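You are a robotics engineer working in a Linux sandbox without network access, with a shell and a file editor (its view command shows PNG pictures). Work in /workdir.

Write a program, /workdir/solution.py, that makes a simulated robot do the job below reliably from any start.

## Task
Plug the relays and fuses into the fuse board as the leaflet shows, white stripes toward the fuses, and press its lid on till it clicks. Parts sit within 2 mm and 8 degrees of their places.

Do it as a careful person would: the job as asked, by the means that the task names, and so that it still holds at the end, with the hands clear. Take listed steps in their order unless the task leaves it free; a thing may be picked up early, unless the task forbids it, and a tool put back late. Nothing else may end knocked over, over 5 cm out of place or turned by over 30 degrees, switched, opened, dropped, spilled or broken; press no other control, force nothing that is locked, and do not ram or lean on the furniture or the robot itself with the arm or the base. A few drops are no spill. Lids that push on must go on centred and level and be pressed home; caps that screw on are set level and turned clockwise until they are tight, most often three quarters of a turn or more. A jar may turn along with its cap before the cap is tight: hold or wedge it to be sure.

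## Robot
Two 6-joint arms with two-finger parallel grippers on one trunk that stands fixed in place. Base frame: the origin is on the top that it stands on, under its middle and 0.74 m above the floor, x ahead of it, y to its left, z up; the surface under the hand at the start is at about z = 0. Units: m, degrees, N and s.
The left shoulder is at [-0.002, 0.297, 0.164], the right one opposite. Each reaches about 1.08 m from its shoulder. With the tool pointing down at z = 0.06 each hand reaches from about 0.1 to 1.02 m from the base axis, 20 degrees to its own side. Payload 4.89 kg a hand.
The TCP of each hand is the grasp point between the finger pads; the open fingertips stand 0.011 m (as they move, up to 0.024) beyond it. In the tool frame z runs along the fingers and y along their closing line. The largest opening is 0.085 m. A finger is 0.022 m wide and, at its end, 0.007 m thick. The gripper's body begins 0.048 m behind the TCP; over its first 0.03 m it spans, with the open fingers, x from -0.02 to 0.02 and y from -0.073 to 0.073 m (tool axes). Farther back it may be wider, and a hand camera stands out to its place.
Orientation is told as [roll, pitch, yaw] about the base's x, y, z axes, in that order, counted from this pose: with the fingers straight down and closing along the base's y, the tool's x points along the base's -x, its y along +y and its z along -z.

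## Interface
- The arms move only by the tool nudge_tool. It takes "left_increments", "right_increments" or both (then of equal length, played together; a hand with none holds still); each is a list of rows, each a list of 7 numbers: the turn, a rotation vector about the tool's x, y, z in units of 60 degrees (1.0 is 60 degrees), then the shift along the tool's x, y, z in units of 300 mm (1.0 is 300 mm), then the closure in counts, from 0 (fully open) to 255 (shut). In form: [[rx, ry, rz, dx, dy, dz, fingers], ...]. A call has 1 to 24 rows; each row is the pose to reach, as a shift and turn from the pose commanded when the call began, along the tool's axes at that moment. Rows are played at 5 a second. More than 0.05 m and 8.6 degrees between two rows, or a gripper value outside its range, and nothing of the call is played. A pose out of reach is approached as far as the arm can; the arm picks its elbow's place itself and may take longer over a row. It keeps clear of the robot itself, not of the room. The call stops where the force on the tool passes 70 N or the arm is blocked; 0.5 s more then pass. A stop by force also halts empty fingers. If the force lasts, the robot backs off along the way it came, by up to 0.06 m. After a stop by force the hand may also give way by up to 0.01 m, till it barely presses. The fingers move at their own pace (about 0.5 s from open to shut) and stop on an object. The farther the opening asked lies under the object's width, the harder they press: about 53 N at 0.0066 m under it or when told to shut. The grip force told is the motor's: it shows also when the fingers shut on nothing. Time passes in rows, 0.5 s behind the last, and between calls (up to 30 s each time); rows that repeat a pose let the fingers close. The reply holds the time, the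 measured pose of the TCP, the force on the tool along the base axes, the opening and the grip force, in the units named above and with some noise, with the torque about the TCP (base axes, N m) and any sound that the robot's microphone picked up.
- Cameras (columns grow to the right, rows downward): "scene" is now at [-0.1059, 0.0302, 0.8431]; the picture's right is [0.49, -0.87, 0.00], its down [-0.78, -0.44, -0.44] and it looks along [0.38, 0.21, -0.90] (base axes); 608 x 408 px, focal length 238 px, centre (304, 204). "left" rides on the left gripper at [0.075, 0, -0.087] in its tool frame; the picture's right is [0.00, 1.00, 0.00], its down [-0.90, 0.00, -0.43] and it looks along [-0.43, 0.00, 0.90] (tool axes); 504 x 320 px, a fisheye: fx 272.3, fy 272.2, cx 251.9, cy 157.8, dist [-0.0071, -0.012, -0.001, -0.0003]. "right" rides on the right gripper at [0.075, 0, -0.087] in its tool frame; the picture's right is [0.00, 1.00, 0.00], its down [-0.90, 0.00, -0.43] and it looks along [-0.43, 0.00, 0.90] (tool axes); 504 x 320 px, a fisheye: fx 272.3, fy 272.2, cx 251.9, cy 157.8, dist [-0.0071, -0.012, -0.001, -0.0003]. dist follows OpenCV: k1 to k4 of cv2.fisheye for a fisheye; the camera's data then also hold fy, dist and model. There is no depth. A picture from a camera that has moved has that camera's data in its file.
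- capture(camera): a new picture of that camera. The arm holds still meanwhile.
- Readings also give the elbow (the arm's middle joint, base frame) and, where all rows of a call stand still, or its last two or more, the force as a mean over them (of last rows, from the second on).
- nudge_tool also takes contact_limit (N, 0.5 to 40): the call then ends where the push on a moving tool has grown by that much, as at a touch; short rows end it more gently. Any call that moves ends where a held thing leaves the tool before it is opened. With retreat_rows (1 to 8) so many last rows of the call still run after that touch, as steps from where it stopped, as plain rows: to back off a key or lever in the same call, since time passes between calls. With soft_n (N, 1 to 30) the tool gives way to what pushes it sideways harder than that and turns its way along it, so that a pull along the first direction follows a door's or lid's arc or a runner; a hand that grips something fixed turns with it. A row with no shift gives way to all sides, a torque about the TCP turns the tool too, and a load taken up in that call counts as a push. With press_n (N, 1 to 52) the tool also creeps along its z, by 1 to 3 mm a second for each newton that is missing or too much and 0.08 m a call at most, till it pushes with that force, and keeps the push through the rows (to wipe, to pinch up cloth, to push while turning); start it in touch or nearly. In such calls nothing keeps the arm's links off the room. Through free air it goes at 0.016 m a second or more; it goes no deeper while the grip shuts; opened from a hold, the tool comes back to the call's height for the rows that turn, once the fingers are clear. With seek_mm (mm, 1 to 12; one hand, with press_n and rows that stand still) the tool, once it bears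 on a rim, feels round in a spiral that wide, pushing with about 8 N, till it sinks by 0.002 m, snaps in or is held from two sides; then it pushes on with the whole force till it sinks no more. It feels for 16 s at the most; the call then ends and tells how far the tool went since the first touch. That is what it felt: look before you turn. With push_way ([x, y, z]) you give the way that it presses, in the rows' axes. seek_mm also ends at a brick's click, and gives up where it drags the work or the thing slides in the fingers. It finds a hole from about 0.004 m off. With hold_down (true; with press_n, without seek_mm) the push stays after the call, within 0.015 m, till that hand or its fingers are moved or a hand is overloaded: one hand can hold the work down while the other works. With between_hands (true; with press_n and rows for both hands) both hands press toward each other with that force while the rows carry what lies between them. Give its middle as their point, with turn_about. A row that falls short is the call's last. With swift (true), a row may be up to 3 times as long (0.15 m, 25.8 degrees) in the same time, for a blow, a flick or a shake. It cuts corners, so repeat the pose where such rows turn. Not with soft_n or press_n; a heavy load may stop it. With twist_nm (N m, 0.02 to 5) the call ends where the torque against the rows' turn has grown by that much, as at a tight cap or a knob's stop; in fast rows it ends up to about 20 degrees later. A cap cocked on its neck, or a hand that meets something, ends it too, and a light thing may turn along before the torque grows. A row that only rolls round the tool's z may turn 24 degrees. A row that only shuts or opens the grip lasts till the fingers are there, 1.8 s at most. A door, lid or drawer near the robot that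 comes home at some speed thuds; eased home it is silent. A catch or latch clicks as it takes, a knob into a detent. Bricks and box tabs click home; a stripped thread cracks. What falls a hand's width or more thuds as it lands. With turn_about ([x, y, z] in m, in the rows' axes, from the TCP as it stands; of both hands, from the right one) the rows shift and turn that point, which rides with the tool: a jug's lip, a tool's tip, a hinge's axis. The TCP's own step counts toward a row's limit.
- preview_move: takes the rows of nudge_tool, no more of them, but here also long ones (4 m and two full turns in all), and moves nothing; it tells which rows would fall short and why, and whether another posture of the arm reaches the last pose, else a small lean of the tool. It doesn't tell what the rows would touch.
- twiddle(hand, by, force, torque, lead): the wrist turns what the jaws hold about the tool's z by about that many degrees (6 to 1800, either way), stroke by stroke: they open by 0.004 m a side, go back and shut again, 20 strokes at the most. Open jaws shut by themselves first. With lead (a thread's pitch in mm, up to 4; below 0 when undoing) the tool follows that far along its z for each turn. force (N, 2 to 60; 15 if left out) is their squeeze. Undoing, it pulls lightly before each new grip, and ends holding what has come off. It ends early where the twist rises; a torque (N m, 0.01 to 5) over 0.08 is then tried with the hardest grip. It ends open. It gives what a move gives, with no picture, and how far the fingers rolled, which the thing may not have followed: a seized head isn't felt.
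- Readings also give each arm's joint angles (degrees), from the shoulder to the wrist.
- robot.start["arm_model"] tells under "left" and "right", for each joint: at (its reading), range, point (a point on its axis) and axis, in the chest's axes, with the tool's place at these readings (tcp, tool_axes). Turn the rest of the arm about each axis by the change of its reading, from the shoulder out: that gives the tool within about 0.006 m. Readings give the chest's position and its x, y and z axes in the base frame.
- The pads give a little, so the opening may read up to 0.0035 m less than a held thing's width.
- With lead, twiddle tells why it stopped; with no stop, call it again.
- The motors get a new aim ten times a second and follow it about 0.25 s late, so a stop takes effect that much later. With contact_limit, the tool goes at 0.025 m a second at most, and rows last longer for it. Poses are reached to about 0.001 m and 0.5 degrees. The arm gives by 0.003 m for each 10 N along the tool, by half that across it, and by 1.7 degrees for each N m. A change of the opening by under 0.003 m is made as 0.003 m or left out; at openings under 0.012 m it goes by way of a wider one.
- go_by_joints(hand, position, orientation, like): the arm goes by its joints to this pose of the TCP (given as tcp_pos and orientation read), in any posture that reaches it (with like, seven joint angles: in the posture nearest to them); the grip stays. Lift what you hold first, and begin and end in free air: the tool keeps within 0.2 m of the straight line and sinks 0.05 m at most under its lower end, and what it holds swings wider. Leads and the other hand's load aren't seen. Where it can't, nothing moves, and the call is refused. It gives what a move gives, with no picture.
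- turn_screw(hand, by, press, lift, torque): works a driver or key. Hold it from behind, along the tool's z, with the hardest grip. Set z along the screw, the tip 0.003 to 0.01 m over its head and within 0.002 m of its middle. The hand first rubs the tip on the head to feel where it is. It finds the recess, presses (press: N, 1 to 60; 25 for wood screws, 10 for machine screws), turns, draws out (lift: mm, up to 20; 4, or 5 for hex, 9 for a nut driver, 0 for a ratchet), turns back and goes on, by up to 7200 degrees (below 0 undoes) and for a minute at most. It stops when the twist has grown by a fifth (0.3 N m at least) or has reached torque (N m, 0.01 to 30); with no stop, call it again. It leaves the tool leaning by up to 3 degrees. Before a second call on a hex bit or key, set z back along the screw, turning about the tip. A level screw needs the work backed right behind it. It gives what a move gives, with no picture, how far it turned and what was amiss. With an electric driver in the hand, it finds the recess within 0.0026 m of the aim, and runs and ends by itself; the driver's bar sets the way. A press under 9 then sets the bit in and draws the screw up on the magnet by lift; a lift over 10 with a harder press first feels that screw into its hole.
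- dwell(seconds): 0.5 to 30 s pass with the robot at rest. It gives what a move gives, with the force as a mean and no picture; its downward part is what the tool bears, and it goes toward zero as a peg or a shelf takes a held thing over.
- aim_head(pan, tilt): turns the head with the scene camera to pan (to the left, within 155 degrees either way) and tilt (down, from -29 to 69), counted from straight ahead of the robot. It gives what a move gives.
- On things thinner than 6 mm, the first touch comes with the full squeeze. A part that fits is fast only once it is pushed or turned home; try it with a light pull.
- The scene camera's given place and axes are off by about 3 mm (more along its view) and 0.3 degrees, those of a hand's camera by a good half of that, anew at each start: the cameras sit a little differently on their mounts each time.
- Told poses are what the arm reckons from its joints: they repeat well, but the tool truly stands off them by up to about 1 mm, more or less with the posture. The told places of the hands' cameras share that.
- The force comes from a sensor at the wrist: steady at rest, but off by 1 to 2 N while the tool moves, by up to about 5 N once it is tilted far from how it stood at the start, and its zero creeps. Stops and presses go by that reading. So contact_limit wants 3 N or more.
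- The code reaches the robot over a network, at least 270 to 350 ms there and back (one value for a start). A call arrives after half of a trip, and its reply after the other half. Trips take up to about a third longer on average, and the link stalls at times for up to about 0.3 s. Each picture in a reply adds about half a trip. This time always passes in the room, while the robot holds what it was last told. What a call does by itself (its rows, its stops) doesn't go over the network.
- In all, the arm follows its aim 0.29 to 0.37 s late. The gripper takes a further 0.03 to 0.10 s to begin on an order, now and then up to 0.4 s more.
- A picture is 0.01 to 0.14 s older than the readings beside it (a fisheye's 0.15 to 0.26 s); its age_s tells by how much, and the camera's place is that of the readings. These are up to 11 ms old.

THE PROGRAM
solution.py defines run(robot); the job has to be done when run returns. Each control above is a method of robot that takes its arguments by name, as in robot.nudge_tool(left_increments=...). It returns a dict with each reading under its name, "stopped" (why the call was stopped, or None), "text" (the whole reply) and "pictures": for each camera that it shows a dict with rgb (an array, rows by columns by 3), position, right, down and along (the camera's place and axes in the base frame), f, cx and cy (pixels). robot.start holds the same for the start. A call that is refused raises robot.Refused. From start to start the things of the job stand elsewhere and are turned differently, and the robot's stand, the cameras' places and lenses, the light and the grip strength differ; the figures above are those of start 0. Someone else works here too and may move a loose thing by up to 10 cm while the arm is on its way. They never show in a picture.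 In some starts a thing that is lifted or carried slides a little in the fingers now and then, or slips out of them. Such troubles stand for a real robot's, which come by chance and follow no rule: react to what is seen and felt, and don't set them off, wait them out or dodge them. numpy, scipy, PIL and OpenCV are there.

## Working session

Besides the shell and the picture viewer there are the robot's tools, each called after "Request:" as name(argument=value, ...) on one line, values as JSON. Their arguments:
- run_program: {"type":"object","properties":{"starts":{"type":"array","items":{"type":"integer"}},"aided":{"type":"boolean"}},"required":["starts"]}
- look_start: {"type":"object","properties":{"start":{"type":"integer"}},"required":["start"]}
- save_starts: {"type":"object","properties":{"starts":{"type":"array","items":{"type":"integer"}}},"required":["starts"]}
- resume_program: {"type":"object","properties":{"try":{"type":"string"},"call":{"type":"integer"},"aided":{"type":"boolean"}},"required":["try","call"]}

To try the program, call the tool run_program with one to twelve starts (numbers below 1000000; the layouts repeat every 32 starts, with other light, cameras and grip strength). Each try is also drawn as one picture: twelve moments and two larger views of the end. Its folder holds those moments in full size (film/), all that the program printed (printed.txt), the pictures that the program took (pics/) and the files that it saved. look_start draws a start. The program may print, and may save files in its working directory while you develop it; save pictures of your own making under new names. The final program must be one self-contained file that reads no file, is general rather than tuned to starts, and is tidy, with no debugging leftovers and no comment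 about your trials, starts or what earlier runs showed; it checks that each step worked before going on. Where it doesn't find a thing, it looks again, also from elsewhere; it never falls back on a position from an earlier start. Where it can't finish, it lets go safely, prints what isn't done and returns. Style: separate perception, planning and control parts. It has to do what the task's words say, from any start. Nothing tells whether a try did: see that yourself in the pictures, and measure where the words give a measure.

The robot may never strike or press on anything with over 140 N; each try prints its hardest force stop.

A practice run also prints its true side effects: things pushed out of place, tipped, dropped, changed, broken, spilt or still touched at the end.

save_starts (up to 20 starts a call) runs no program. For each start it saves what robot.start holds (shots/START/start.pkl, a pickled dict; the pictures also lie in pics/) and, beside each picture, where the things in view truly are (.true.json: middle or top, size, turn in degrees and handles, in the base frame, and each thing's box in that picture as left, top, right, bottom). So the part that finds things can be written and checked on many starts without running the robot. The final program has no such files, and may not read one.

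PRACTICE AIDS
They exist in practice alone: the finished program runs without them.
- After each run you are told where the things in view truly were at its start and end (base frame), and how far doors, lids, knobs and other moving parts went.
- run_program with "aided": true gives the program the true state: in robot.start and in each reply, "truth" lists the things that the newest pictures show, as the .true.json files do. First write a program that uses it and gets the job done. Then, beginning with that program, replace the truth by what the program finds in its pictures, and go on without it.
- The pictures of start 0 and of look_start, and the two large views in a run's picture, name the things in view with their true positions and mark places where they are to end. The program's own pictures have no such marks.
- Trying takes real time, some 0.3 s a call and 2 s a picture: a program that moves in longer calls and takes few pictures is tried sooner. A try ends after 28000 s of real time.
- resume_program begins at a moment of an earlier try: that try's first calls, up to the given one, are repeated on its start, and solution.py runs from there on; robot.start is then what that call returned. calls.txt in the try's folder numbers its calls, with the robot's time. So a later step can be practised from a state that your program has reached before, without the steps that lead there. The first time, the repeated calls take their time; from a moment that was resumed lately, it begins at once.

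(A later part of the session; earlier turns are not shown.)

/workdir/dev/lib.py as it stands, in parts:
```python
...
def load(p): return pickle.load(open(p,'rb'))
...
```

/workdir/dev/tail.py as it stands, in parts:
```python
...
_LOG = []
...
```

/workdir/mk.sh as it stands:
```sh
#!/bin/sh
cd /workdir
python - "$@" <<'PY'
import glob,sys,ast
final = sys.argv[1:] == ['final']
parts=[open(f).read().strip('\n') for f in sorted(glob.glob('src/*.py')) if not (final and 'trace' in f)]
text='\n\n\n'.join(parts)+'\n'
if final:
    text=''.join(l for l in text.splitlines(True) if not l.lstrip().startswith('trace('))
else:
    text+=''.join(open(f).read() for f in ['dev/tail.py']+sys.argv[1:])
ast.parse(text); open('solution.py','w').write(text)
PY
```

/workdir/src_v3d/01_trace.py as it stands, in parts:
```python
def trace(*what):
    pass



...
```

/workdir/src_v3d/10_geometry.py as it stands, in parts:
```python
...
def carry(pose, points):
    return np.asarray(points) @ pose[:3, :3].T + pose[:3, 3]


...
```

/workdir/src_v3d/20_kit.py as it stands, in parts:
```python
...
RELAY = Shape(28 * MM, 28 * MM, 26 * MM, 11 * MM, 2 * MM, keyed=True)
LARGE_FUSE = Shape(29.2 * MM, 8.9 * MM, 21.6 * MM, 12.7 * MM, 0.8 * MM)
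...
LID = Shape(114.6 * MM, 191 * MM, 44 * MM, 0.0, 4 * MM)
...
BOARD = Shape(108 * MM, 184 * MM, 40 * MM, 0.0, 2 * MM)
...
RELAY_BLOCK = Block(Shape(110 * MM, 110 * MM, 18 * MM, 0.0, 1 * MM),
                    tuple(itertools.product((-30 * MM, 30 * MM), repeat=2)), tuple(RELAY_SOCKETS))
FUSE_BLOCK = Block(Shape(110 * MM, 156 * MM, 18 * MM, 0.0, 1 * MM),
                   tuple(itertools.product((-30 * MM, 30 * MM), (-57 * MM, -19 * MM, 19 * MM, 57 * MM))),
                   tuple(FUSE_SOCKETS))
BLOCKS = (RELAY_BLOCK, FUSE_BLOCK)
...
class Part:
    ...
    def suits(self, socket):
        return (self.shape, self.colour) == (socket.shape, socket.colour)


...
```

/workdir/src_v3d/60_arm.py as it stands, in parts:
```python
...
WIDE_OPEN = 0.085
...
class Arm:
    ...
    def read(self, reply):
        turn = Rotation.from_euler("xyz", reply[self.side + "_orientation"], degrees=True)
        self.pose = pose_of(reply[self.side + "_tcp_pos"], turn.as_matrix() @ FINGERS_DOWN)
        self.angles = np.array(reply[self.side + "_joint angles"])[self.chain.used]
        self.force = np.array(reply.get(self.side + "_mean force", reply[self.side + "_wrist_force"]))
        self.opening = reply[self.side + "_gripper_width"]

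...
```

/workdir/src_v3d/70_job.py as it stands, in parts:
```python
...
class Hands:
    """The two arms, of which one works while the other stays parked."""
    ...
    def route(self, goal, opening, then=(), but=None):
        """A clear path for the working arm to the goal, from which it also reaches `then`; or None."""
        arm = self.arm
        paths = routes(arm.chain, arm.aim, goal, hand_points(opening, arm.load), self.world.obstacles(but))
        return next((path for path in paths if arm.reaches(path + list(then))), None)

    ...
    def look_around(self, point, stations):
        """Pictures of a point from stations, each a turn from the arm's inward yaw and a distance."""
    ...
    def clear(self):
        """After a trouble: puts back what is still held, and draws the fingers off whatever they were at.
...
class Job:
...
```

```bash
cd /workdir && cat src/50_plan.py; cat dev/drop.py; ls dev tmp | head -100; nproc
```

```text
# ----------------------------------------------------------------------------
# Planning: the arm's kinematics, clearances, routes and grips
# ----------------------------------------------------------------------------

READY = np.array([50.0, 0, 100, 100, 90, 50])
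CRUISE = 0.085
MAST_FOOT = Box(np.eye(4), np.array([-0.05, -0.03, 0]), np.array([0.08, 0.03, 0.115]))


class Chain:
    """One arm's six joints, as the robot describes them."""

    def __init__(self, start, side):
        model = {key: np.array(value, float) for key, value in start["arm_model"][side].items()}
        chest = pose_of(start["chest position"], np.transpose(start["chest axes"]))
        self.used = model["axis"].any(1)
        self.zero, self.range = model["at"][self.used], model["range"][self.used]
        self.points = carry(chest, model["point"][self.used])
        self.axes = unit(model["axis"][self.used] @ chest[:3, :3].T)
        self.home = chest @ pose_of(model["tcp"], Rotation.from_matrix(model["tool_axes"].T).as_matrix())

    def links(self, angles):
        """The tool's pose, and a point on each joint's axis and its direction."""
        motion, points, axes = np.eye(4), [], []
        for point, axis, angle in zip(self.points, self.axes, angles - self.zero):
            points.append(carry(motion, point))
            axes.append(motion[:3, :3] @ axis)
            motion = motion @ shifted(*point) @ turned(*axis * angle) @ shifted(*-point)
        return motion @ self.home, np.array(points), np.array(axes)

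    def solve(self, pose, angles=READY):
        """The angles that give this pose with the elbow up and the wrist unflipped, or None."""
        for _ in range(40):
            tool, points, axes = self.links(angles)
            miss = np.r_[pose[:3, 3] - tool[:3, 3], cv2.Rodrigues(pose[:3, :3] @ tool[:3, :3].T)[0].ravel()]
            if np.abs(miss).max() < 1e-4:
                angles = np.r_[angles[:5], (angles[5] + 180) % 360 - 180]
                within = np.all((angles > self.range[:, 0] + 4) & (angles < self.range[:, 1] - 4))
                return angles if within and 15 < angles[4] < 165 else None
            slopes = np.vstack([np.cross(axes, tool[:3, 3] - points).T, axes.T])
            change = np.degrees(np.linalg.solve(slopes.T @ slopes + 1e-5 * np.eye(6), slopes.T @ miss))
            angles = angles + change * min(1, 20 / np.abs(change).max())
        return None

    def path(self, start, end, fineness=1):
        """Angles on the way from start to end, near enough to each other for a row each."""
        count = 1
        while True:
            steps = np.linspace(start, end, count + 1)
            poses = [self.links(angles)[0] for angles in steps]
            if all(rows_between(a, b, fineness) == 1 for a, b in zip(poses, poses[1:])):
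                return list(steps[1:])
            count += 1 + count // 4

    def spheres(self, angles):
        """Middles and radii of spheres that hold the arm's links, the hand's body and its camera."""
        tool, (_, shoulder, elbow, wrist, bend, flange), _ = self.links(angles)
        across = unit(bend - wrist)
        limbs = [(shoulder, elbow + 0.13 * across, 0.06), (elbow + 0.13 * across, elbow, 0.06), (elbow, wrist, 0.045),
                 (wrist - 0.015 * across, bend, 0.043), (bend, flange, 0.043),
                 (flange, carry(tool, (0, 0, -0.115)), 0.042),
                 (carry(tool, (0.03, 0, -0.12)), carry(tool, (0.075, 0, -0.1)), 0.027)]
        return (np.vstack([np.linspace(a, b, 8) for a, b, _ in limbs]), np.repeat([r for _, _, r in limbs], 8))


def rows_between(a, b, fineness=1):
    distance, angle = gap_between(a, b)
    return max(1, math.ceil(fineness * max(distance / 0.045, angle / 8)))


def straight(start, end, count):
    """Poses on the straight line from start to end."""
    step = step_between(start, end)
    return [start @ stepped(step * share) for share in np.arange(1, count + 1) / count]


def hand_points(opening, load=None):
    """Points that fill the fingers and the part they hold, in the tool's axes."""
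    points = [box.points(0.006 if index < 4 else 0.016) for index, box in enumerate(finger_boxes(opening))]
    if load is not None:
        points.append(Box(load.pose, load.shape.low - load.shape.pins * UP, load.shape.high).points(0.015))
    return np.vstack(points)


def clearances(chain, angles, hand, obstacles):
    """How far the arm at these angles, with these points of its hand, keeps off the bench and each box."""
    points, radii = chain.spheres(angles)
    points = np.vstack([points, carry(chain.links(angles)[0], hand)])
    radii = np.r_[radii, np.zeros(len(hand))]
    return np.array([(points[:, 2] - radii).min()] + [(box.distance(points) - radii).min() for box in obstacles])


def is_clear(chain, angles, hand, obstacles, least=0.0):
    return angles is not None and (clearances(chain, angles, hand, obstacles) > least).all()


def lifted(pose, hand):
    """The pose, raised till the hand and its load are above all that lies on the bench."""
    return shifted(z=max(0, CRUISE - carry(pose, hand)[:, 2].min())) @ pose


def detours(start, end, rise):
    """Poses above the middle of the bench by way of which to go from start to end, the shortest way first."""
    height = max(start[2, 3], end[2, 3]) + rise
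    places = grid_of((0.1, -0.18, height), (0.28, 0.24, height), 0.06)
    lengths = np.linalg.norm(places - start[:3, 3], axis=1) + np.linalg.norm(places - end[:3, 3], axis=1)
    turns = [straight(start, end, 2)[0], end, start]
    return [pose_of(place, turn[:3, :3]) for place in places[lengths.argsort()[:16]] for turn in turns]


def routes(chain, start, goal, hand, obstacles):
    """Clear paths of poses from start to goal: up, across and down; the direct one, then ever higher detours."""
    above = lifted(start, hand), lifted(goal, hand)
    ends = [chain.solve(pose) for pose in (start, *above, goal)]
    if any(angles is None for angles in ends):
        return
    least = np.minimum(clearances(chain, ends[0], hand, obstacles) - 2 * MM, 0)

    def along(stops, fineness=1):
        return [angles for a, b in zip(stops, stops[1:]) if np.abs(a - b).max() > 0.05
                for angles in chain.path(a, b, fineness)]

    def passes(stops):
        return all(is_clear(chain, angles, hand, obstacles, least) for angles in stops) and all(
            is_clear(chain, angles, hand, obstacles, least) for angles in along(stops, 2))

    if not (passes(ends[:2]) and passes(ends[2:])):
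        return
    for rise in (None, 0.0, 0.07, 0.16):
        ways = [[]] if rise is None else ([chain.solve(pose)] for pose in detours(*above, rise))
        way = next((way for way in ways if passes([ends[1], *way, ends[2]])), None)
        if way is not None:
            yield [chain.links(angles)[0] for angles in along(ends[:2] + way + ends[2:])][:-1] + [goal]


def hold_on(shape, lean, side):
    """The tool's pose on a part: across its x, leaning about it, with the camera on the one side."""
    floor = {RELAY: 8 * MM, LARGE_FUSE: 5 * MM, SMALL_FUSE: 2.5 * MM, HANDLE: 3 * MM}[shape]
    aside = np.clip(lean / 30, -1, 1) * max(0, 8 * MM - shape.width / 2)
    tool = (shifted(z=(floor + shape.height) / 2) @ turned(x=lean) @ shifted(y=aside)
            @ turned(z=90 * side) @ pose_of(axes=FINGERS_DOWN))
    lowest = carry(tool, [(x, 0, fingertip(shape.length)) for x in (-0.011, 0.011)])[:, 2].min()
    return tool @ shifted(z=(floor - lowest) / tool[2, 2])


def holds_on(part, base):
    """Ways to hold a standing part, the best first: upright, with the camera toward the arm's base."""
    shape, seat = (HANDLE, shifted(z=LID.height)) if part.shape == LID else (part.shape, np.eye(4))
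    near = -1 if carry(inverse(part.pose), base)[1] > 0 else 1
    ways = sorted(itertools.product((0, 8, -8, 16, -16, 24, -24, 32, -32), (near, -near)),
                  key=lambda way: abs(way[0]) + 28 * (way[1] != near))
    return [seat @ hold_on(shape, lean, side) for lean, side in ways]


def view_pose(point, yaw, distance, lean=0.0):
    """The tool's pose from which its camera sees this point well, from about this far under the TCP."""
    return shifted(*point) @ turned(z=yaw) @ pose_of(axes=FINGERS_DOWN) @ turned(y=lean) @ shifted(-0.015, 0, -distance)


def views_of(point, yaws, distance):
    """Poses from which to look at a point, the best first."""
    return [view_pose(point, yaw, distance + extra, lean)
            for extra in (0, 0.04) for lean in (0, 15, -15, 28, -28) for yaw in yaws]


class World:
    """What is known to stand where."""

    def __init__(self):
        self.poses = {}
        self.loose = []
        self.seated = []

    def pose_of(self, thing):
        if thing not in self.poses:
            raise Trouble("it is nowhere to be seen")
        return self.poses[thing]

    def seat(self, part):
        """Notes that the part is home."""
        if part.shape == LID:
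            self.poses[LID] = part.pose
        else:
            self.seated.append(part)

    def screens(self, but=None):
        """Boxes round the relays and fuses."""
        return [part.box().grown(MM) for part in self.loose + self.seated if part is not but]

    def obstacles(self, but=None):
        """Boxes round all that the arm has to keep off, but for one part. The lid is handled above the low things."""
        def placed(boxes):
            return [box.at(self.poses[thing]) for thing in boxes if thing in self.poses for box in boxes[thing]]

        here, slope = np.eye(4), LEAFLET_FACE[3] - LEAFLET_FACE[0]
        face = shifted(LEAFLET_FACE[0, 0]) @ turned(y=np.degrees(np.arctan2(slope[0], slope[2])))
        tall = placed({WALL: [Box(here, (-2, -1, -1), (2, 0.005, 2))],
                       LEAFLET: [Box(face, (0, -0.21, 0), (0.1, 0.21, np.linalg.norm(slope))).grown(0.015)]})
        low = placed({BOARD: [BOARD.box(here)], **{block: [block.shape.box(here)] for block in BLOCKS},
                      LID: [LID.box(here).grown(0.004), HANDLE.box(shifted(z=LID.height)).grown(0.006)]})
        if but is not None and but.shape == LID:
            return [MAST_FOOT, *tall]
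        return [MAST_FOOT, *tall, *low, *self.screens(but)]

# ---- lid drop test (development only)
SOURCE, DROPS, COLLECT = __ARGS__
_travel = Hands.travel
def travel(self, goal):
    arm = self.arm
    if arm.load is None or not DROPS or gap_between(goal, arm.aim)[0] < 0.1 or abs(carry(goal, arm.load.pose[:3, 3])[2]) < 0.04:
        return _travel(self, goal)
    share = DROPS.pop(0)
    path = self.route(goal, arm.opening, but=arm.load)
    flat = np.array([np.linalg.norm(p[:2, 3] - arm.aim[:2, 3]) for p in path]) / np.linalg.norm(goal[:2, 3] - arm.aim[:2, 3])
    k = int(np.argmin(np.abs(flat - share) + 1e-3 * np.arange(len(flat))))
    path = path[:k + 2]
    rows = arm.rows(path + path[-1:] * 2)
    for row in rows[arm.side + '_increments'][k:]: row[6] = 190.0
    arm.read(arm.robot.nudge_tool(**rows)); arm.aim = path[-1]
    arm.play([arm.aim] * 3)
    trace('INJECT drop', share, flat[k], arm.pose[:3, 3])
    raise Trouble('injected drop')
Hands.travel = travel
def _run(robot):
    now = robot.start
    robot.start = pickle.load(open('/workdir/runs/' + SOURCE + '/log.pkl', 'rb'))[0]
    job = Job(robot)
    for arm in job.hands.arms.values():
        arm.read(now); arm.aim = arm.pose; arm.closure = float(255 * (1 - arm.opening / WIDE_OPEN))
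    job.attempt('survey', job.survey)
    top = job.world.poses[BOARD] @ shifted(z=BOARD.height)
    job.world.seated = [Part(s.shape, s.colour, top @ s.place) for s in RELAY_SOCKETS + FUSE_SOCKETS]
    job.hands.use('right')
    seated, job.world.seated = job.world.seated, []
    global calibrate
    first = pickle.load(open('/workdir/runs/' + SOURCE + '/cal.pkl', 'rb'))
    for side, arm in job.hands.arms.items():
        arm.mount, arm.board = first[0][side], first[1][side]
    top = first[1]['right']; job.world.poses[BOARD] = top @ shifted(z=-BOARD.height)
    job.world.seated = [Part(s.shape, s.colour, top @ s.place) for s in RELAY_SOCKETS + FUSE_SOCKETS]
    job.attempt('the lid', job.fill, LID_SOCKET)
    job.attempt('parking', job.hands.park)
    robot.aim_head(pan=0, tilt=69); robot.capture(camera='scene')
dev:
ba.py
base.py
bo.py
cam.py
drop.py
e1.py
e2.py
e3.py
e4.py
e4b.py
e5.py
e6.py
e7.py
e8.py
geo.py
geo2.py
geo3.py
inj.py
kin.py
lib.py
mkdrop.sh
mkinj.sh
mont.py
rep.sh
rp.py
sc.py
summ.py
t1.py
t10.py
t11.py
t12.py
t13.py
t14.py
t15.py
t16.py
t17.py
t18.py
t19.py
t2.py
t20.py
t21.py
t22.py
t23.py
t24.py
t25.py
t26.py
t27.py
t28.py
t29.py
t3.py
t30.py
t4.py
t5.py
t6.py
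t7.py
t8.py
t9.py
tail.py
wall.py
x1.py
x2.py

tmp:
S.pkl
a.png
b.png
c.py
drop_now.py
held.pkl
inj_now.py
leaflets.png
m0.png
m1.png
starts.pkl
2
```

```bash
cd /workdir && ls runs | awk -F_ '{print $1}' | sort | uniq -c | tr '\n' ' '; echo; for f in runs/*/trace.txt; do awk -v f=$f '/\] step /{s=$0} /\] slide /{ if ($3>1.6 || $3<-1.6) print f, s, $0 } /left the tool/{print f, s, $0}' $f; done | cut -c1-210 | head -70; cat dev/rp.py | head -60; cat dev/inj.py | head -70
```

```text
      1 002       1 004       1 005       1 006       1 007       1 008       1 009       1 010       1 011       1 012       1 013       9 014       1 015       4 016      12 017       2 018      12 019       4 020       4 021      12 022      12 023       2 024       2 025       2 026      12 027      12 028       1 029       1 030       1 031       1 032       1 033      12 034       1 035 
runs/019_start10/trace.txt [224] step the small 15 A fuse [234] slide 4.000 0.671
runs/019_start11/trace.txt [7] step the START relay [36] slide 3.000 0.528
runs/019_start11/trace.txt [64] step the PUMP relay [74] slide 2.000 0.716
runs/019_start11/trace.txt [294] step the lid [312] slide 4.500 0.577
runs/019_start17/trace.txt [44] step the FAN relay [54] slide 4.000 0.406
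runs/019_start17/trace.txt [186] step the large 20 A fuse [196] slide 3.000 0.824
runs/019_start41/trace.txt [114] step the large 40 A fuse [143] slide 3.500 0.466
runs/019_start41/trace.txt [262] step the small 20 A fuse [272] slide 2.000 0.736
runs/019_start6/trace.txt [210] step the large 60 A fuse [220] slide 2.500 0.765
runs/022_start32/trace.txt [6] step the START relay [43] slide 4.000 0.527
runs/022_start32/trace.txt [171] step the large 50 A fuse [181] slide 3.000 0.745
runs/022_start35/trace.txt [180] step the large 20 A fuse [190] slide 4.000 0.815
runs/022_start37/trace.txt [84] step the HORN relay [94] slide 6.500 0.511
runs/022_start38/trace.txt [53] step the FAN relay [63] slide 3.500 0.420
runs/022_start38/trace.txt [250] step the small 10 A fuse [260] slide 2.000 0.742
runs/022_start45/trace.txt [106] step the large 40 A fuse [135] slide 4.000 0.529
runs/023_start51/trace.txt [46] step the FAN relay [61] slide 2.500 0.458
runs/023_start65/trace.txt [107] step the large 40 A fuse [136] slide 4.500 0.478
runs/023_start66/trace.txt [85] step the HORN relay [95] slide 3.500 0.512
runs/023_start66/trace.txt [289] step the lid [307] slide 2.500 0.601
runs/023_start67/trace.txt [82] step the HORN relay [93] slide 3.000 0.534
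runs/023_start67/trace.txt [278] step the lid [305] slide 9.500 0.779
runs/023_start68/trace.txt [277] step the lid [295] slide 2.500 0.568
runs/024_start72/trace.txt [7] step the START relay [36] slide 2.500 0.522
runs/024_start72/trace.txt [142] step the large 30 A fuse [152] slide 2.000 0.775
runs/024_start72/trace.txt [196] step the large 60 A fuse [206] slide 3.500 0.760
runs/024_start73/trace.txt [115] step the large 40 A fuse [144] slide 4.500 0.607
runs/025_start74/trace.txt [7] step the START relay [44] slide 9.000 0.584
runs/025_start74/trace.txt [52] step the FAN relay [62] slide 7.000 0.379
runs/025_start74/trace.txt [155] step the large 40 A fuse [174] slide 8.500 0.488
runs/025_start74/trace.txt [181] step the large 30 A fuse [191] slide 8.000 0.746
runs/025_start74/trace.txt [310] step the small 15 A fuse [320] slide 6.000 0.506
runs/025_start74/trace.txt [328] step the small 10 A fuse [338] slide 4.500 0.633
runs/025_start75/trace.txt [7] step the START relay [36] slide 8.000 0.498
runs/025_start75/trace.txt [45] step the FAN relay [56] slide 7.000 0.442
runs/025_start75/trace.txt [142] step the large 40 A fuse [160] slide 8.000 0.652
runs/025_start75/trace.txt [168] step the large 30 A fuse [186] slide 7.500 0.789
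runs/025_start75/trace.txt [298] step the small 15 A fuse [309] slide 6.500 0.728
runs/025_start75/trace.txt [317] step the small 10 A fuse [335] slide 4.500 0.789
runs/026_start76/trace.txt [324] step the small 15 A fuse [334] slide 2.000 0.573
runs/027_start101/trace.txt [252] step the small 20 A fuse [263] slide 2.000 0.721
runs/027_start79/trace.txt [109] step the large 40 A fuse [138] slide 2.500 0.522
runs/027_start80/trace.txt [82] step the HORN relay [92] slide 2.500 0.521
runs/027_start80/trace.txt [142] step the large 30 A fuse [152] slide 2.000 0.735
runs/027_start82/trace.txt [45] step the FAN relay [56] slide 3.000 0.351
runs/027_start82/trace.txt [65] step the PUMP relay [75] slide 2.000 0.708
runs/027_start82/trace.txt [183] step the large 20 A fuse [193] slide 2.500 0.849
runs/027_start82/trace.txt [219] step the small 15 A fuse [230] slide 2.500 0.596
runs/027_start82/trace.txt [280] step the lid [297] REPLY nudge_tool stopped in row 5 (right hand): the held thing left the tool; the commanded pose is now the measured one ['stopped in row 5 (right hand): the 
runs/027_start82/trace.txt [280] step the lid [297] TROUBLE the right arm did not get there: stopped in row 5 (right hand): the held thing left the tool; the commanded pose is now the measured one
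runs/027_start82/trace.txt [280] step the lid [326] slide -2.000 0.561
runs/027_start83/trace.txt [75] step the FAN relay [90] slide 2.500 0.425
runs/027_start96/trace.txt [44] step the FAN relay [54] slide 2.000 0.310
runs/027_start96/trace.txt [113] step the large 40 A fuse [142] slide 3.500 0.511
runs/027_start96/trace.txt [168] step the large 50 A fuse [178] slide 3.000 0.784
runs/027_start97/trace.txt [144] step the large 30 A fuse [155] slide 3.500 0.751
runs/027_start98/trace.txt [65] step the PUMP relay [75] slide 2.000 0.712
runs/028_start105/trace.txt [170] step the large 50 A fuse [180] slide 2.000 0.775
runs/028_start105/trace.txt [285] step the lid [303] slide 3.000 0.583
runs/028_start107/trace.txt [46] step the FAN relay [56] slide 4.000 0.327
runs/028_start107/trace.txt [206] step the large 60 A fuse [216] slide 2.000 0.684
runs/028_start111/trace.txt [65] step the PUMP relay [75] slide 4.000 0.696
runs/028_start111/trace.txt [181] step the large 20 A fuse [191] slide 2.000 0.829
runs/028_start83/trace.txt [48] step the FAN relay [63] slide 3.500 0.432
runs/028_start83/trace.txt [279] step the small 20 A fuse [290] slide 2.500 0.799
runs/029_start108/trace.txt [3] step the lid [50] slide -2.500 0.570
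exec(open('/workdir/dev/lib.py').read())
class Run:
    def __init__(s,name):
        s.dir=sorted(glob.glob('/workdir/runs/'+name+'*'))[0]; s.start,s.log=load(s.dir+'/log.pkl')
        s.trace=open(s.dir+'/trace.txt').read().split('\n')
        s.mount={}; s.board={}
        for side in ('left','right'):
            s.mount[side]=inverse(s.state(-1,side)[0])@View(s.start['pictures'][side]).pose
        cache=s.dir+'/cal.pkl'
        if os.path.exists(cache): s.mount,s.board=load(cache); return
        b=None
        for l in s.trace:
            if ' calibrate [' in l:
                i=int(l[1:l.index(']')]); cs=[j for j in s.caps() if j<i]; side=s.log[cs[-1]][1]['camera']
                if side in s.board: continue
                if b is None: b=find_things(s.view([j for j in cs if s.log[j][1]["camera"]=="scene"][0]),BASES,None,True)[BOARD]
                vs=[s.view(j) for j in cs[-4:] if s.log[j][1]['camera']==side]
                top,c,sup=calibrate(vs,b); s.mount[side]=s.mount[side]@c; s.board[side]=top; b=top@shifted(z=-.04)
        pickle.dump((s.mount,s.board),open(cache,'wb'))
    def caps(s): return [i for i,(n,k,r) in enumerate(s.log) if n=='capture']
    def state(s,i,side):
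        r=[r for n,k,r in s.log[:i+1] if isinstance(r,dict) and side+'_tcp_pos' in r]; r=r[-1] if r else s.start
        return pose_of(r[side+'_tcp_pos'],Rotation.from_euler('xyz',r[side+'_orientation'],degrees=True).as_matrix()@FINGERS_DOWN),r[side+'_gripper_width']
    def view(s,i):
        n,k,r=s.log[i]; c=k['camera']; p=dict(r['pictures'][c]); p['rgb']=cv2.imdecode(p['rgb'],1)
        if c=='scene': return View(p)
        pose,op=s.state(i,c); v=View(p,pose@s.mount[c],[b.grown(MM).at(pose) for b in finger_boxes(op)]); v.tool=pose; v.opening=op; return v
def crop(v,box,sc=2,gain=1.3):
    im=(255*(v.rgb[box[1]:box[3],box[0]:box[2],::-1]/255)**(1/gain)).astype(np.uint8)
    return cv2.resize(im,None,fx=sc,fy=sc,interpolation=cv2.INTER_CUBIC)[::-1,::-1].copy()
def held_report(r):
    out=[]
    for i in r.caps():
        n,k,rep=r.log[i]
        if k['camera']=='scene' or 'truth' not in rep: continue
        tool,op=r.state(i,k['camera'])
        st=[x for _,_,x in r.log[:i] if isinstance(x,dict) and k['camera']+'_finger_force' in x][-1]
        if st[k['camera']+'_finger_force']<20: continue
        if not rep['truth']: continue
        t=min(rep['truth'],key=lambda t:np.linalg.norm(np.array(t['centre'])-tool[:3,3]))
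        out.append((i,t['name'],carry(inverse(tool),t['centre'])*1e3,t.get('tilt'),round(tilt_of(tool@pose_of(axes=FINGERS_DOWN)))))
    return out
def moved_report(r):
    last={}
    for i in r.caps():
        for t in r.log[i][2].get('truth',[]):
            if 'block' in t['name'] or 'leaflet' in t['name'] or 'tray' in t['name'] or 'lid' in t['name']:
                c=np.array(t['centre'])
                if t['name'] in last and np.linalg.norm(c-last[t['name']][0])>0.0025 and c[2]<0.035+0.2*('leaflet' in t['name']): print('  moved',i,t['name'],last[t['name']],c,t['yaw'])
                last[t['name']]=(c,t['yaw'],i)

def truth_parts(r,i):
    out=[]
    for t in r.log[i][2].get('truth',[]):
        w=t['name'].split()
        if w[-1] not in('relay','fuse'): continue
        shape=RELAY if w[-1]=='relay' else LARGE_FUSE if w[0]=='large' else SMALL_FUSE
        c=t['centre']; out.append(Part(shape,w[-2],level_pose(c[0],c[1],c[2]-(shape.height+shape.pins)/2+shape.pins,t['yaw']+90)))
    return out

# ---- fault injection (development only)
_CUR = {'name': None, 'tries': 0}
PLAN = __PLAN__
def _mode():
    return PLAN.get(_CUR['name'], ('', 0)) if _CUR['tries'] == 0 else ('', 0)
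_fill = Job.fill
def fill(self, socket):
    _CUR.update(name=socket.name, tries=self.retries)
    if _mode()[0]: trace('INJECT', socket.name, _mode())
    return _fill(self, socket)
Job.fill = fill
_grip = Hands.grip
def grip(self, part, seat):
    mode, size = _mode()
    arm = self.arm
    if mode == 'E':
        part.pose = shifted(*np.array(size) * MM) @ part.pose
        if part.shape == LID: self.world.poses[LID] = part.pose
    if mode in ('A', 'B'):
        settle = arm.settle
        arm.settle = lambda goal, **kw: settle(shifted(z=size * MM) @ goal, **kw)
        try: _grip(self, part, seat)
        finally: del arm.settle
        arm.load.pose = inverse(arm.pose) @ shifted(z=size * MM) @ arm.pose @ arm.load.pose
    else:
        _grip(self, part, seat)
Hands.grip = grip
_slide_of = slide_of
def slide_of(view, part):
    s = _slide_of(view, part)
    return 0.0 if _mode()[0] == 'B' else s
_enter = Hands.enter
def enter(self, goal, depth, force):
    mode, size = _mode()
    if mode == 'C' and force > 20:
        goal = shifted(*np.array(size) * MM) @ goal
    if mode == 'D' and force > 20:
        self.arm.settle(shifted(z=depth + 0.002) @ goal, pace=0.008)
        self.arm.push(goal[2, 3] + depth - size * MM, 0)
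        self.arm.set_opening(self.arm.opening + 0.008)
        self.arm.load = None
        raise Trouble('injected: let go early')
    return _enter(self, goal, depth, force)
Hands.enter = enter
```

```bash
cd /workdir && ls runs/034_start25/pics/*left.png | tail -22 | head -12 && python - <<'E'
from PIL import Image
d='runs/034_start25/pics/'
import glob
fs=sorted(glob.glob(d+'*left.png'))
print(fs[-6:])
W=Image.new('RGB',(1512,960))
for i,n in enumerate([fs[-3],fs[-6],fs[-12],d+'256_left.png']):
    W.paste(Image.open(n).resize((756,480),Image.LANCZOS),((i%2)*756,(i//2)*480))
W.save('/tmp/m.png')
E
```

```text
runs/034_start25/pics/276_left.png
runs/034_start25/pics/280_left.png
runs/034_start25/pics/286_left.png
runs/034_start25/pics/295_left.png
runs/034_start25/pics/299_left.png
runs/034_start25/pics/305_left.png
runs/034_start25/pics/314_left.png
runs/034_start25/pics/318_left.png
runs/034_start25/pics/324_left.png
runs/034_start25/pics/333_left.png
runs/034_start25/pics/337_left.png
runs/034_start25/pics/343_left.png
['runs/034_start25/pics/375_left.png', 'runs/034_start25/pics/381_left.png', 'runs/034_start25/pics/389_left.png', 'runs/034_start25/pics/394_left.png', 'runs/034_start25/pics/400_left.png', 'runs/034_start25/pics/407_left.png']
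```

View /tmp/m.png

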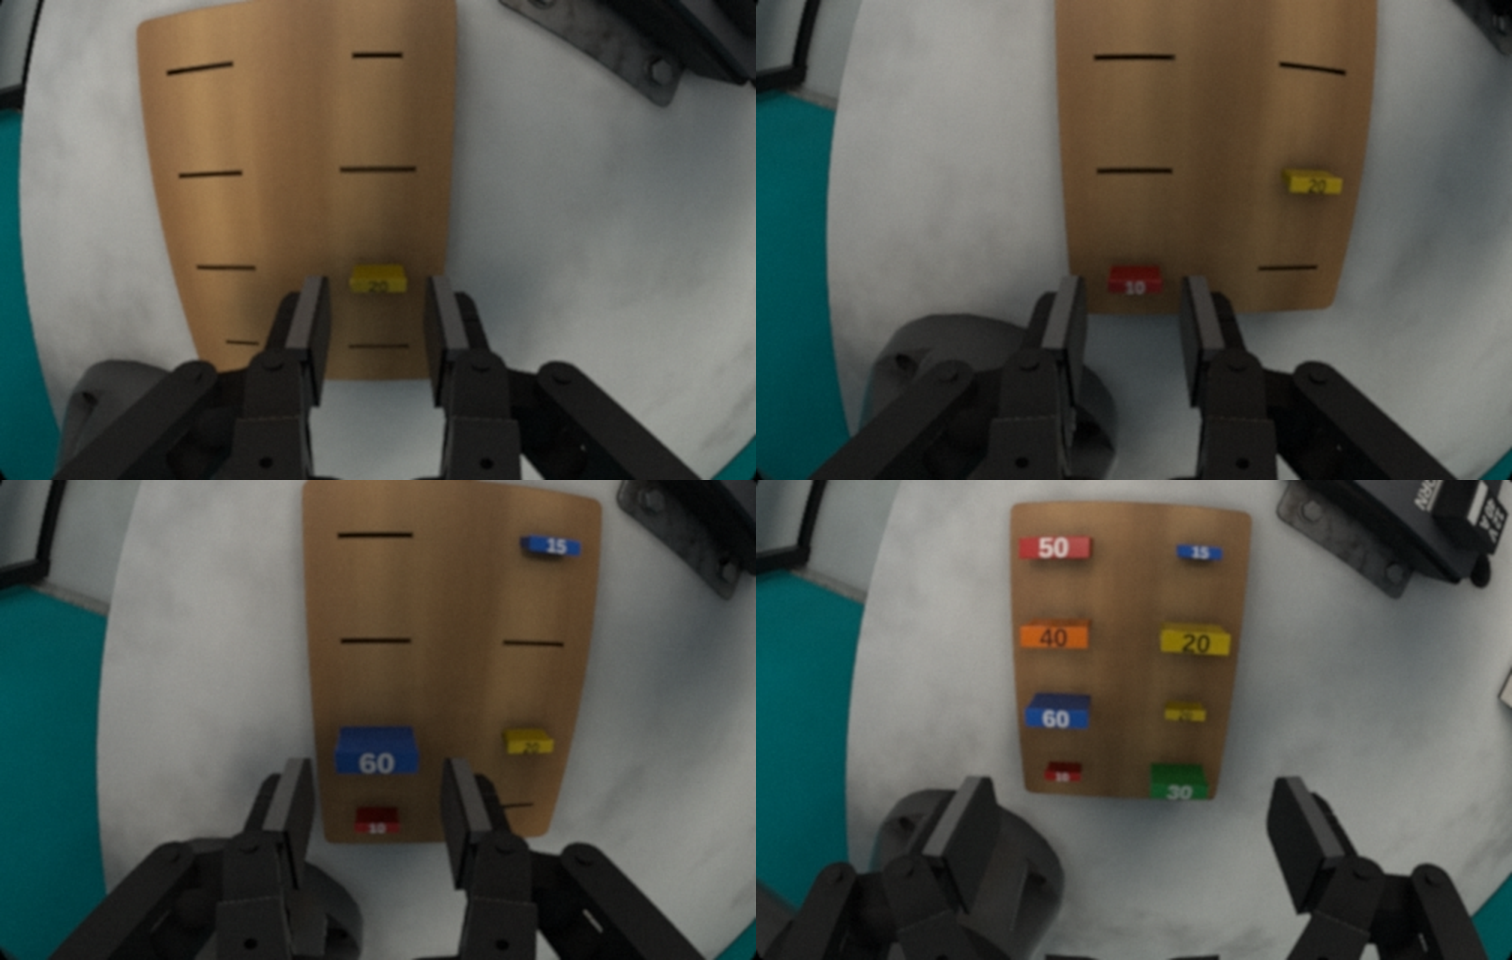

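```bash
cd /workdir && cat dev/lib.py && cat > dev/collect.py <<'E'

# ---- drop collection (development only)
_RNG = np.random.default_rng()
_CUR = {}
def _truth():
    return [r for n, k, r in _LOG if isinstance(r, dict) and r.get('truth')][-1]['truth']
def inject_drop(self, goal, share):
    arm = self.arm
    path = self.route(goal, arm.opening, but=arm.load)
    k = int(share * (len(path) - 2))
    path = path[:k + 3][:22]
    rows = arm.rows(path + path[-1:] * 2)
    arm.closure = float(255 * (1 - (arm.opening + 0.012) / WIDE_OPEN))
    for row in rows[arm.side + '_increments'][k:]: row[6] = arm.closure
    arm.read(arm.robot.nudge_tool(**rows)); arm.aim = path[-1]
    trace('INJECT drop', arm.load.colour, arm.load.shape.length, share, k, path[k][:3, 3])
class Dropped(Exception): pass
_travel = Hands.travel
def travel(self, goal):
    if self.arm.load is None or not _CUR.get('drop'):
        return _travel(self, goal)
    _CUR['drop'] = False
    inject_drop(self, goal, _RNG.uniform(0, 0.95))
    raise Dropped()
Hands.travel = travel
_fill = Job.fill
def fill(self, socket):
    if socket.shape == LID: return
    _CUR['drop'] = _RNG.uniform() < 0.75
    try:
        return _fill(self, socket)
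    except Dropped:
        pass
    hands, arm = self.hands, self.hands.arm
    part, origin, arm.load = arm.load, arm.origin, None
    hands.clear()
    block = next(block for block in BLOCKS if socket in block.sockets)
    a, b = self.world.poses[block][:3, 3], self.world.poses[BOARD][:3, 3]
    first = len(_LOG); seen = {}
    name = ('' if socket.shape == RELAY else 'large ' if socket.shape == LARGE_FUSE else 'small ') + socket.colour + (' relay' if socket.shape == RELAY else ' fuse')
    found = []
    for point in np.linspace(a, b, 3):
        try: hands.look_around(point, [(-35, 0.16), (35, 0.16)])
        except Trouble as e: trace('no view', e)
    second = len(_LOG)
    for n, k, r in _LOG[first:]:
        if n == 'capture':
            for t in r.get('truth', []):
                others = [carry(p.pose, (0, 0, .007)) for p in self.world.loose + self.world.seated if p.suits(socket)] + _CUR.get(name, [])
                if t['name'] == name and all(np.linalg.norm(np.array(t['centre']) - o) > 0.01 for o in others): found.append(t)
    if found:
        t = found[-1]; _CUR[name] = [np.array(t['centre'])]
        try: hands.look_around(np.array(t['centre']), [(-90, 0.08), (-30, 0.08), (30, 0.08), (90, 0.08)])
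        except Trouble as e: trace('no view', e)
    trace('SAMPLE', repr(dict(name=name, first=first, second=second, last=len(_LOG), truth=found[-1] if found else None, origin=origin.tolist(),
          poses={('board' if k == BOARD else 'lid' if k == LID else 'relays' if k == RELAY_BLOCK else 'fuses' if k == FUSE_BLOCK else k): v.tolist() for k, v in self.world.poses.items()},
          loose=[(p.shape.length, p.colour, p.pose.tolist()) for p in self.world.loose], seated=[(p.shape.length, p.colour, p.pose.tolist()) for p in self.world.seated])))
Job.fill = fill
E
./mk.sh dev/collect.py
```

```text
import glob,pickle,sys,os
_src=''.join(open(f).read() for f in sorted(glob.glob('/workdir/src/*.py')))
exec(compile(_src,'all','exec'))
np.set_printoptions(precision=3,suppress=True,linewidth=170)
def load(p): return pickle.load(open(p,'rb'))
def pic(p):
    d=load(p if p.endswith('.pkl') else p+'.pkl'); return list(d['pictures'].values())[0]
def draw(view,edges,pose,sc=4,box=None,gain=1.3):
    e=edges.where(view.in_sight(carry(pose,edges.point))); px=view.pixels(carry(pose,e.point))
    if box is None:
        lo=np.maximum(px.min(0).astype(int)-15,0); hi=px.max(0).astype(int)+15
    else: lo,hi=np.array(box[:2]),np.array(box[2:])
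    im=(255*(view.rgb[lo[1]:hi[1],lo[0]:hi[0],::-1]/255)**(1/gain)).astype(np.uint8)
    im=cv2.resize(im,None,fx=sc,fy=sc,interpolation=cv2.INTER_CUBIC)
    for p in ((px-lo+0.5)*sc-0.5): cv2.circle(im,(int(round(p[0]*16)),int(round(p[1]*16))),14,(255,0,255),-1,cv2.LINE_AA,4)
    return im[::-1,::-1].copy() if view.bend is not None else im
def sheet(ims,cols,path,size=None):
    h=max(i.shape[0] for i in ims); w=max(i.shape[1] for i in ims)
    if size: w,h=size; ims=[cv2.resize(i,None,fx=min(w/i.shape[1],h/i.shape[0])*.999,fy=min(w/i.shape[1],h/i.shape[0])*.999,interpolation=cv2.INTER_AREA) for i in ims]
    ims=[np.pad(i,((0,h-i.shape[0]),(0,w-i.shape[1]),(0,0))) for i in ims]
    while len(ims)%cols: ims.append(ims[0]*0)
    cv2.imwrite(path,np.vstack([np.hstack(ims[i:i+cols]) for i in range(0,len(ims),cols)]))
BASES=[shifted(0.06,0.42),shifted(0.06,-0.42)]
```

Request:
run_program(starts=[113,114,115,116,117,118], aided=true)

```text
start 113: the program ran to its end; ended at 1064 s after 634 calls; force stops 0; side effects: none; picture: runs/036_start113/film.png
truly, at the start (base frame, m): large blue fuse middle [0.054, -0.21, 0.022], turned -57.0 degrees; large yellow fuse middle [0.084, -0.146, 0.022], turned -57.0 degrees; large red fuse middle [0.013, -0.147, 0.022], turned -57.0 degrees; large green fuse middle [0.125, -0.21, 0.022], turned -57.0 degrees; large orange fuse middle [0.033, -0.178, 0.022], turned -57.0 degrees; small yellow fuse middle [0.104, -0.178, 0.021], turned -57.0 degrees; small red fuse middle [0.075, -0.242, 0.021], turned -57.0 degrees; small blue fuse middle [0.063, -0.114, 0.021], turned -57.0 degrees; black relay middle [0.047, 0.127, 0.026], turned -105.0 degrees; grey relay middle [0.121, 0.169, 0.026], turned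 -105.0 degrees; green relay middle [0.063, 0.185, 0.026], turned -105.0 degrees; black relay middle [0.105, 0.111, 0.026], turned -105.0 degrees; clear lid middle [0.249, 0.204, 0.032], turned -84.0 degrees; fuse board leaflet middle [0.476, -0.071, 0.133], turned -87.0 degrees
truly, at the end (base frame, m): large blue fuse middle [0.082, -0.067, 0.004], turned 8.0 degrees; large yellow fuse middle [0.084, -0.146, 0.022], turned -57.0 degrees; large red fuse middle [0.01, -0.093, 0.004], turned -79.0 degrees; large green fuse middle [0.125, -0.21, 0.022], turned -58.0 degrees; large orange fuse middle [0.029, -0.176, 0.033], turned -161.0 degrees; small yellow fuse middle [0.157, -0.091, 0.043], turned -90.0 degrees; small blue fuse middle [0.039, -0.149, 0.021], turned 137.0 degrees; black relay middle [-0.002, 0.154, 0.014], turned 49.0 degrees; grey relay middle [0.207, -0.028, 0.048], turned -90.0 degrees; green relay middle [0.333, 0.031, 0.014], turned -162.0 degrees; black relay middle [0.105, 0.112, 0.026], turned -107.0 degrees; clear lid middle [0.25, 0.206, 0.032], turned -84.0 degrees
Not done: the small 15 A fuse (it is not in its block).
Not done: the lid (parts are missing under it).

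start 114: the program ran to its end; ended at 750 s after 431 calls; force stops 0; side effects: none; picture: runs/036_start114/film.png
truly, at the start (base frame, m): large blue fuse middle [0.171, -0.28, 0.022], turned -104.0 degrees; large yellow fuse middle [0.239, -0.257, 0.022], turned -104.0 degrees; large red fuse middle [0.189, -0.206, 0.022], turned -104.0 degrees; large green fuse middle [0.221, -0.331, 0.022], turned -104.0 degrees; large orange fuse middle [0.18, -0.243, 0.022], turned -104.0 degrees; small yellow fuse middle [0.23, -0.294, 0.021], turned -104.0 degrees; small red fuse middle [0.162, -0.317, 0.021], turned -104.0 degrees; small blue fuse middle [0.247, -0.22, 0.021], turned -104.0 degrees; black relay middle [0.079, 0.212, 0.026], turned -70.0 degrees; grey relay middle [0.114, 0.289, 0.026], turned -70.0 degrees; green relay middle [0.058, 0.268, 0.026], turned -70.0 degrees; black relay middle [0.135, 0.233, 0.026], turned -70.0 degrees; clear lid middle [0.255, 0.217, 0.032], turned -95.0 degrees; fuse board leaflet middle [0.487, 0.091, 0.133], turned -102.0 degrees; fuse block middle [0.205, -0.268, 0.009], turned -104.0 degrees
truly, at the end (base frame, m):

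start 115: the program ran to its end; ended at 1091 s after 654 calls; force stops 0; side effects: none; picture: runs/036_start115/film.png
truly, at the start (base frame, m): large blue fuse middle [0.027, -0.258, 0.022], turned -90.0 degrees; large yellow fuse middle [0.087, -0.219, 0.022], turned -90.0 degrees; large red fuse middle [0.027, -0.182, 0.022], turned -90.0 degrees; large green fuse middle [0.087, -0.295, 0.022], turned -90.0 degrees; large orange fuse middle [0.027, -0.22, 0.022], turned -90.0 degrees; small yellow fuse middle [0.087, -0.257, 0.021], turned -90.0 degrees; small red fuse middle [0.027, -0.296, 0.021], turned -90.0 degrees; small blue fuse middle [0.087, -0.181, 0.021], turned -90.0 degrees; black relay middle [0.049, 0.214, 0.026], turned -73.0 degrees; grey relay middle [0.089, 0.289, 0.026], turned -73.0 degrees; green relay middle [0.031, 0.271, 0.026], turned -73.0 degrees; black relay middle [0.106, 0.231, 0.026], turned -73.0 degrees; clear lid middle [0.222, 0.215, 0.032], turned -94.0 degrees; fuse board leaflet middle [0.427, 0.074, 0.133], turned -90.0 degrees; fuse block middle [0.057, -0.238, 0.009], turned -90.0 degrees
truly, at the end (base frame, m): large blue fuse middle [0.157, 0.072, 0.045], turned -90.0 degrees; large yellow fuse middle [0.157, 0.049, 0.044], turned -90.0 degrees; large red fuse middle [0.056, -0.185, 0.033], turned -89.0 degrees; large green fuse middle [0.059, -0.075, 0.004], turned 42.0 degrees; large orange fuse middle [0.157, -0.02, 0.045], turned -90.0 degrees; small yellow fuse middle [0.123, -0.142, 0.003], turned -8.0 degrees; small red fuse middle [0.189, -0.19, 0.003], turned 72.0 degrees; small blue fuse middle [0.088, -0.181, 0.021], turned -88.0 degrees; black relay middle [0.045, 0.212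, 0.031], turned -71.0 degrees; grey relay middle [0.089, 0.288, 0.026], turned -74.0 degrees; green relay middle [0.031, 0.272, 0.026], turned -71.0 degrees; black relay middle [0.13, 0.191, 0.014], turned 125.0 degrees; clear lid middle [0.223, 0.215, 0.032], turned -94.0 degrees
Not done: the small 15 A fuse (the left arm did not get there: it fell short).
Not done: the lid (parts are missing under it).

start 116: the program ran to its end; ended at 953 s after 609 calls; force stops 0; side effects: fb relay on the floor; picture: runs/036_start116/film.png
truly, at the start (base frame, m): large blue fuse middle [0.121, -0.253, 0.022], turned -109.0 degrees; large yellow fuse middle [0.19, -0.237, 0.022], turned -109.0 degrees; large red fuse middle [0.146, -0.181, 0.022], turned -109.0 degrees; large green fuse middle [0.165, -0.309, 0.022], turned -109.0 degrees; large orange fuse middle [0.133, -0.217, 0.022], turned -109.0 degrees; small yellow fuse middle [0.177, -0.273, 0.021], turned -109.0 degrees; small red fuse middle [0.108, -0.289, 0.021], turned -109.0 degrees; small blue fuse middle [0.202, -0.201, 0.021], turned -109.0 degrees; black relay middle [0.006, 0.165, 0.026], turned -107.0 degrees; grey relay middle [0.081, 0.204, 0.026], turned -107.0 degrees; green relay middle [0.024, 0.222, 0.026], turned -107.0 degrees; black relay middle [0.064, 0.147, 0.026], turned -107.0 degrees; clear lid middle [0.225, 0.263, 0.032], turned -88.0 degrees; fuse board leaflet middle [0.408, -0.093, 0.133], turned -87.0 degrees; fuse block middle [0.155, -0.245, 0.009], turned -109.0 degrees
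truly, at the end (base frame, m): large blue fuse middle [-0.004, -0.089, 0.004], turned -16.0 degrees; large yellow fuse middle [0.297, -0.158, 0.017], turned 28.0 degrees; large red fuse middle [0.09, 0.011, 0.004], turned -159.0 degrees; large green fuse middle [0.157, 0.003, 0.045], turned -90.0 degrees; large orange fuse middle [0.157, -0.02, 0.045], turned -90.0 degrees; small yellow fuse middle [0.157, -0.041, 0.043], turned -90.0 degrees; small red fuse middle [0.107, -0.296, 0.021], turned 152.0 degrees; grey relay middle [0.08, 0.207, 0.033], turned -107.0 degrees; green relay middle [0.095, -0.024, 0.014], turned 105.0 degrees; black relay middle [0.159, 0.134, 0.014], turned 23.0 degrees; clear lid middle [0.23, 0.27, 0.032], turned -87.0 degrees

start 117: the program ran to its end; ended at 557 s after 373 calls; force stops 0; side effects: none; picture: runs/036_start117/film.png
truly, at the start (base frame, m): large yellow fuse middle [0.18, -0.207, 0.022], turned -81.0 degrees; large red fuse middle [0.115, -0.178, 0.022], turned -81.0 degrees; large green fuse middle [0.192, -0.282, 0.022], turned -81.0 degrees; large orange fuse middle [0.121, -0.215, 0.022], turned -81.0 degrees; small yellow fuse middle [0.186, -0.244, 0.021], turned -81.0 degrees; small red fuse middle [0.132, -0.291, 0.021], turned -81.0 degrees; small blue fuse middle [0.175, -0.169, 0.021], turned -81.0 degrees; black relay middle [0.009, 0.105, 0.026], turned -92.0 degrees; grey relay middle [0.071, 0.163, 0.026], turned -92.0 degrees; green relay middle [0.011, 0.165, 0.026], turned -92.0 degrees; black relay middle [0.069, 0.103, 0.026], turned -92.0 degrees; clear lid middle [0.219, 0.238, 0.032], turned -81.0 degrees; fuse board leaflet middle [0.431, 0.133, 0.133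], turned -94.0 degrees; fuse block middle [0.153, -0.23, 0.009], turned -81.0 degrees
truly, at the end (base frame, m): large blue fuse middle [0.127, -0.253, 0.022], turned -81.0 degrees; large yellow fuse middle [0.18, -0.207, 0.022], turned -81.0 degrees; large red fuse middle [0.115, -0.178, 0.022], turned -81.0 degrees; large green fuse middle [0.192, -0.282, 0.022], turned -81.0 degrees; large orange fuse middle [0.121, -0.215, 0.022], turned -81.0 degrees; small yellow fuse middle [0.186, -0.244, 0.021], turned -81.0 degrees; small red fuse middle [0.132, -0.291, 0.021], turned -81.0 degrees; small blue fuse middle [0.175, -0.169, 0.021], turned -81.0 degrees; black relay middle [0.207, 0.066, 0.048], turned -90.0 degrees; grey relay middle [0.067, 0.167, 0.033], turned -93.0 degrees; green relay middle [0.177, 0.082, 0.06], turned -114.0 degrees; black relay middle [0.076, 0.027, 0.014], turned -1.0 degrees; clear lid middle [0.219, 0.238, 0.032], turned -81.0 degrees; relay block middle [0.04, 0.134, 0.009], turned -92.0 degrees; fuse block middle [0.153, -0.23, 0.009], turned -81.0 degrees; fuse board leaflet middle [0.431, 0.133, 0.133], turned -94.0 degrees
Not done: looking over the bench (there is no clear way for the arm).
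Not done: the large 40 A fuse (there is no clear way for the arm).
Not done: the large 30 A fuse (there is no clear way for the arm).
Not done: the large 50 A fuse (there is no clear way for the arm).
Not done: the large 20 A fuse (there is no clear way for the arm).
Not done: the large 60 A fuse (there is no clear way for the arm).
Not done: the small 15 A fuse (there is no clear way for the arm).
Not done: the small 10 A fuse (there is no clear way for the arm).
Not done: the small 20 A fuse (there is no clear way for the arm).
Not done: the lid (parts are missing under it).
Not done: parking the arm (there is no clear way for the arm).

start 118: the program ran to its end; ended at 855 s after 488 calls; force stops 0; side effects: none; picture: runs/036_start118/film.png
truly, at the start (base frame, m): large blue fuse middle [0.045, -0.232, 0.022], turned -64.0 degrees; large yellow fuse middle [0.082, -0.172, 0.022], turned -64.0 degrees; large red fuse middle [0.011, -0.164, 0.022], turned -64.0 degrees; large green fuse middle [0.116, -0.24, 0.022], turned -64.0 degrees; large orange fuse middle [0.028, -0.198, 0.022], turned -64.0 degrees; small blue fuse middle [0.065, -0.138, 0.021], turned -64.0 degrees; black relay middle [0.06, 0.096, 0.026], turned -89.0 degrees; grey relay middle [0.119, 0.157, 0.026], turned -89.0 degrees; green relay middle [0.059, 0.156, 0.026], turned -89.0 degrees; black relay middle [0.12, 0.097, 0.026], turned -89.0 degrees; clear lid middle [0.259, 0.241, 0.032], turned -90.0 degrees; fuse board leaflet middle [0.415, -0.153, 0.133], turned -111.0 degrees; fuse block middle [0.064, -0.202, 0.009], turned -64.0 degrees
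truly, at the end (base frame, m): large blue fuse middle [0.137, -0.046, 0.044], turned 125.0 degrees; large yellow fuse middle [0.157, -0.001, 0.044], turned -90.0 degrees; large red fuse middle [0.035, -0.079, 0.004], turned -123.0 degrees; large green fuse middle [0.116, -0.24, 0.022], turned -65.0 degrees; large orange fuse middle [0.157, -0.07, 0.044], turned -90.0 degrees; small yellow fuse middle [0.161, -0.184, 0.003], turned 21.0 degrees; small red fuse middle [0.062, -0.267, 0.021], turned -64.0 degrees; small blue fuse middle [0.065, -0.138, 0.021], turned -64.0 degrees; black relay middle [0.052, 0.047, 0.014], turned 166.0 degrees; grey relay middle [0.207, -0.028, 0.048], turned -90.0 degrees; green relay middle [0.207, -0.072, 0.048], turned -90.0 degrees; black relay middle [0.259, 0.113, 0.019], turned 166.0 degrees; clear lid middle [0.259, 0.244, 0.032], turned -90.0 degrees
```

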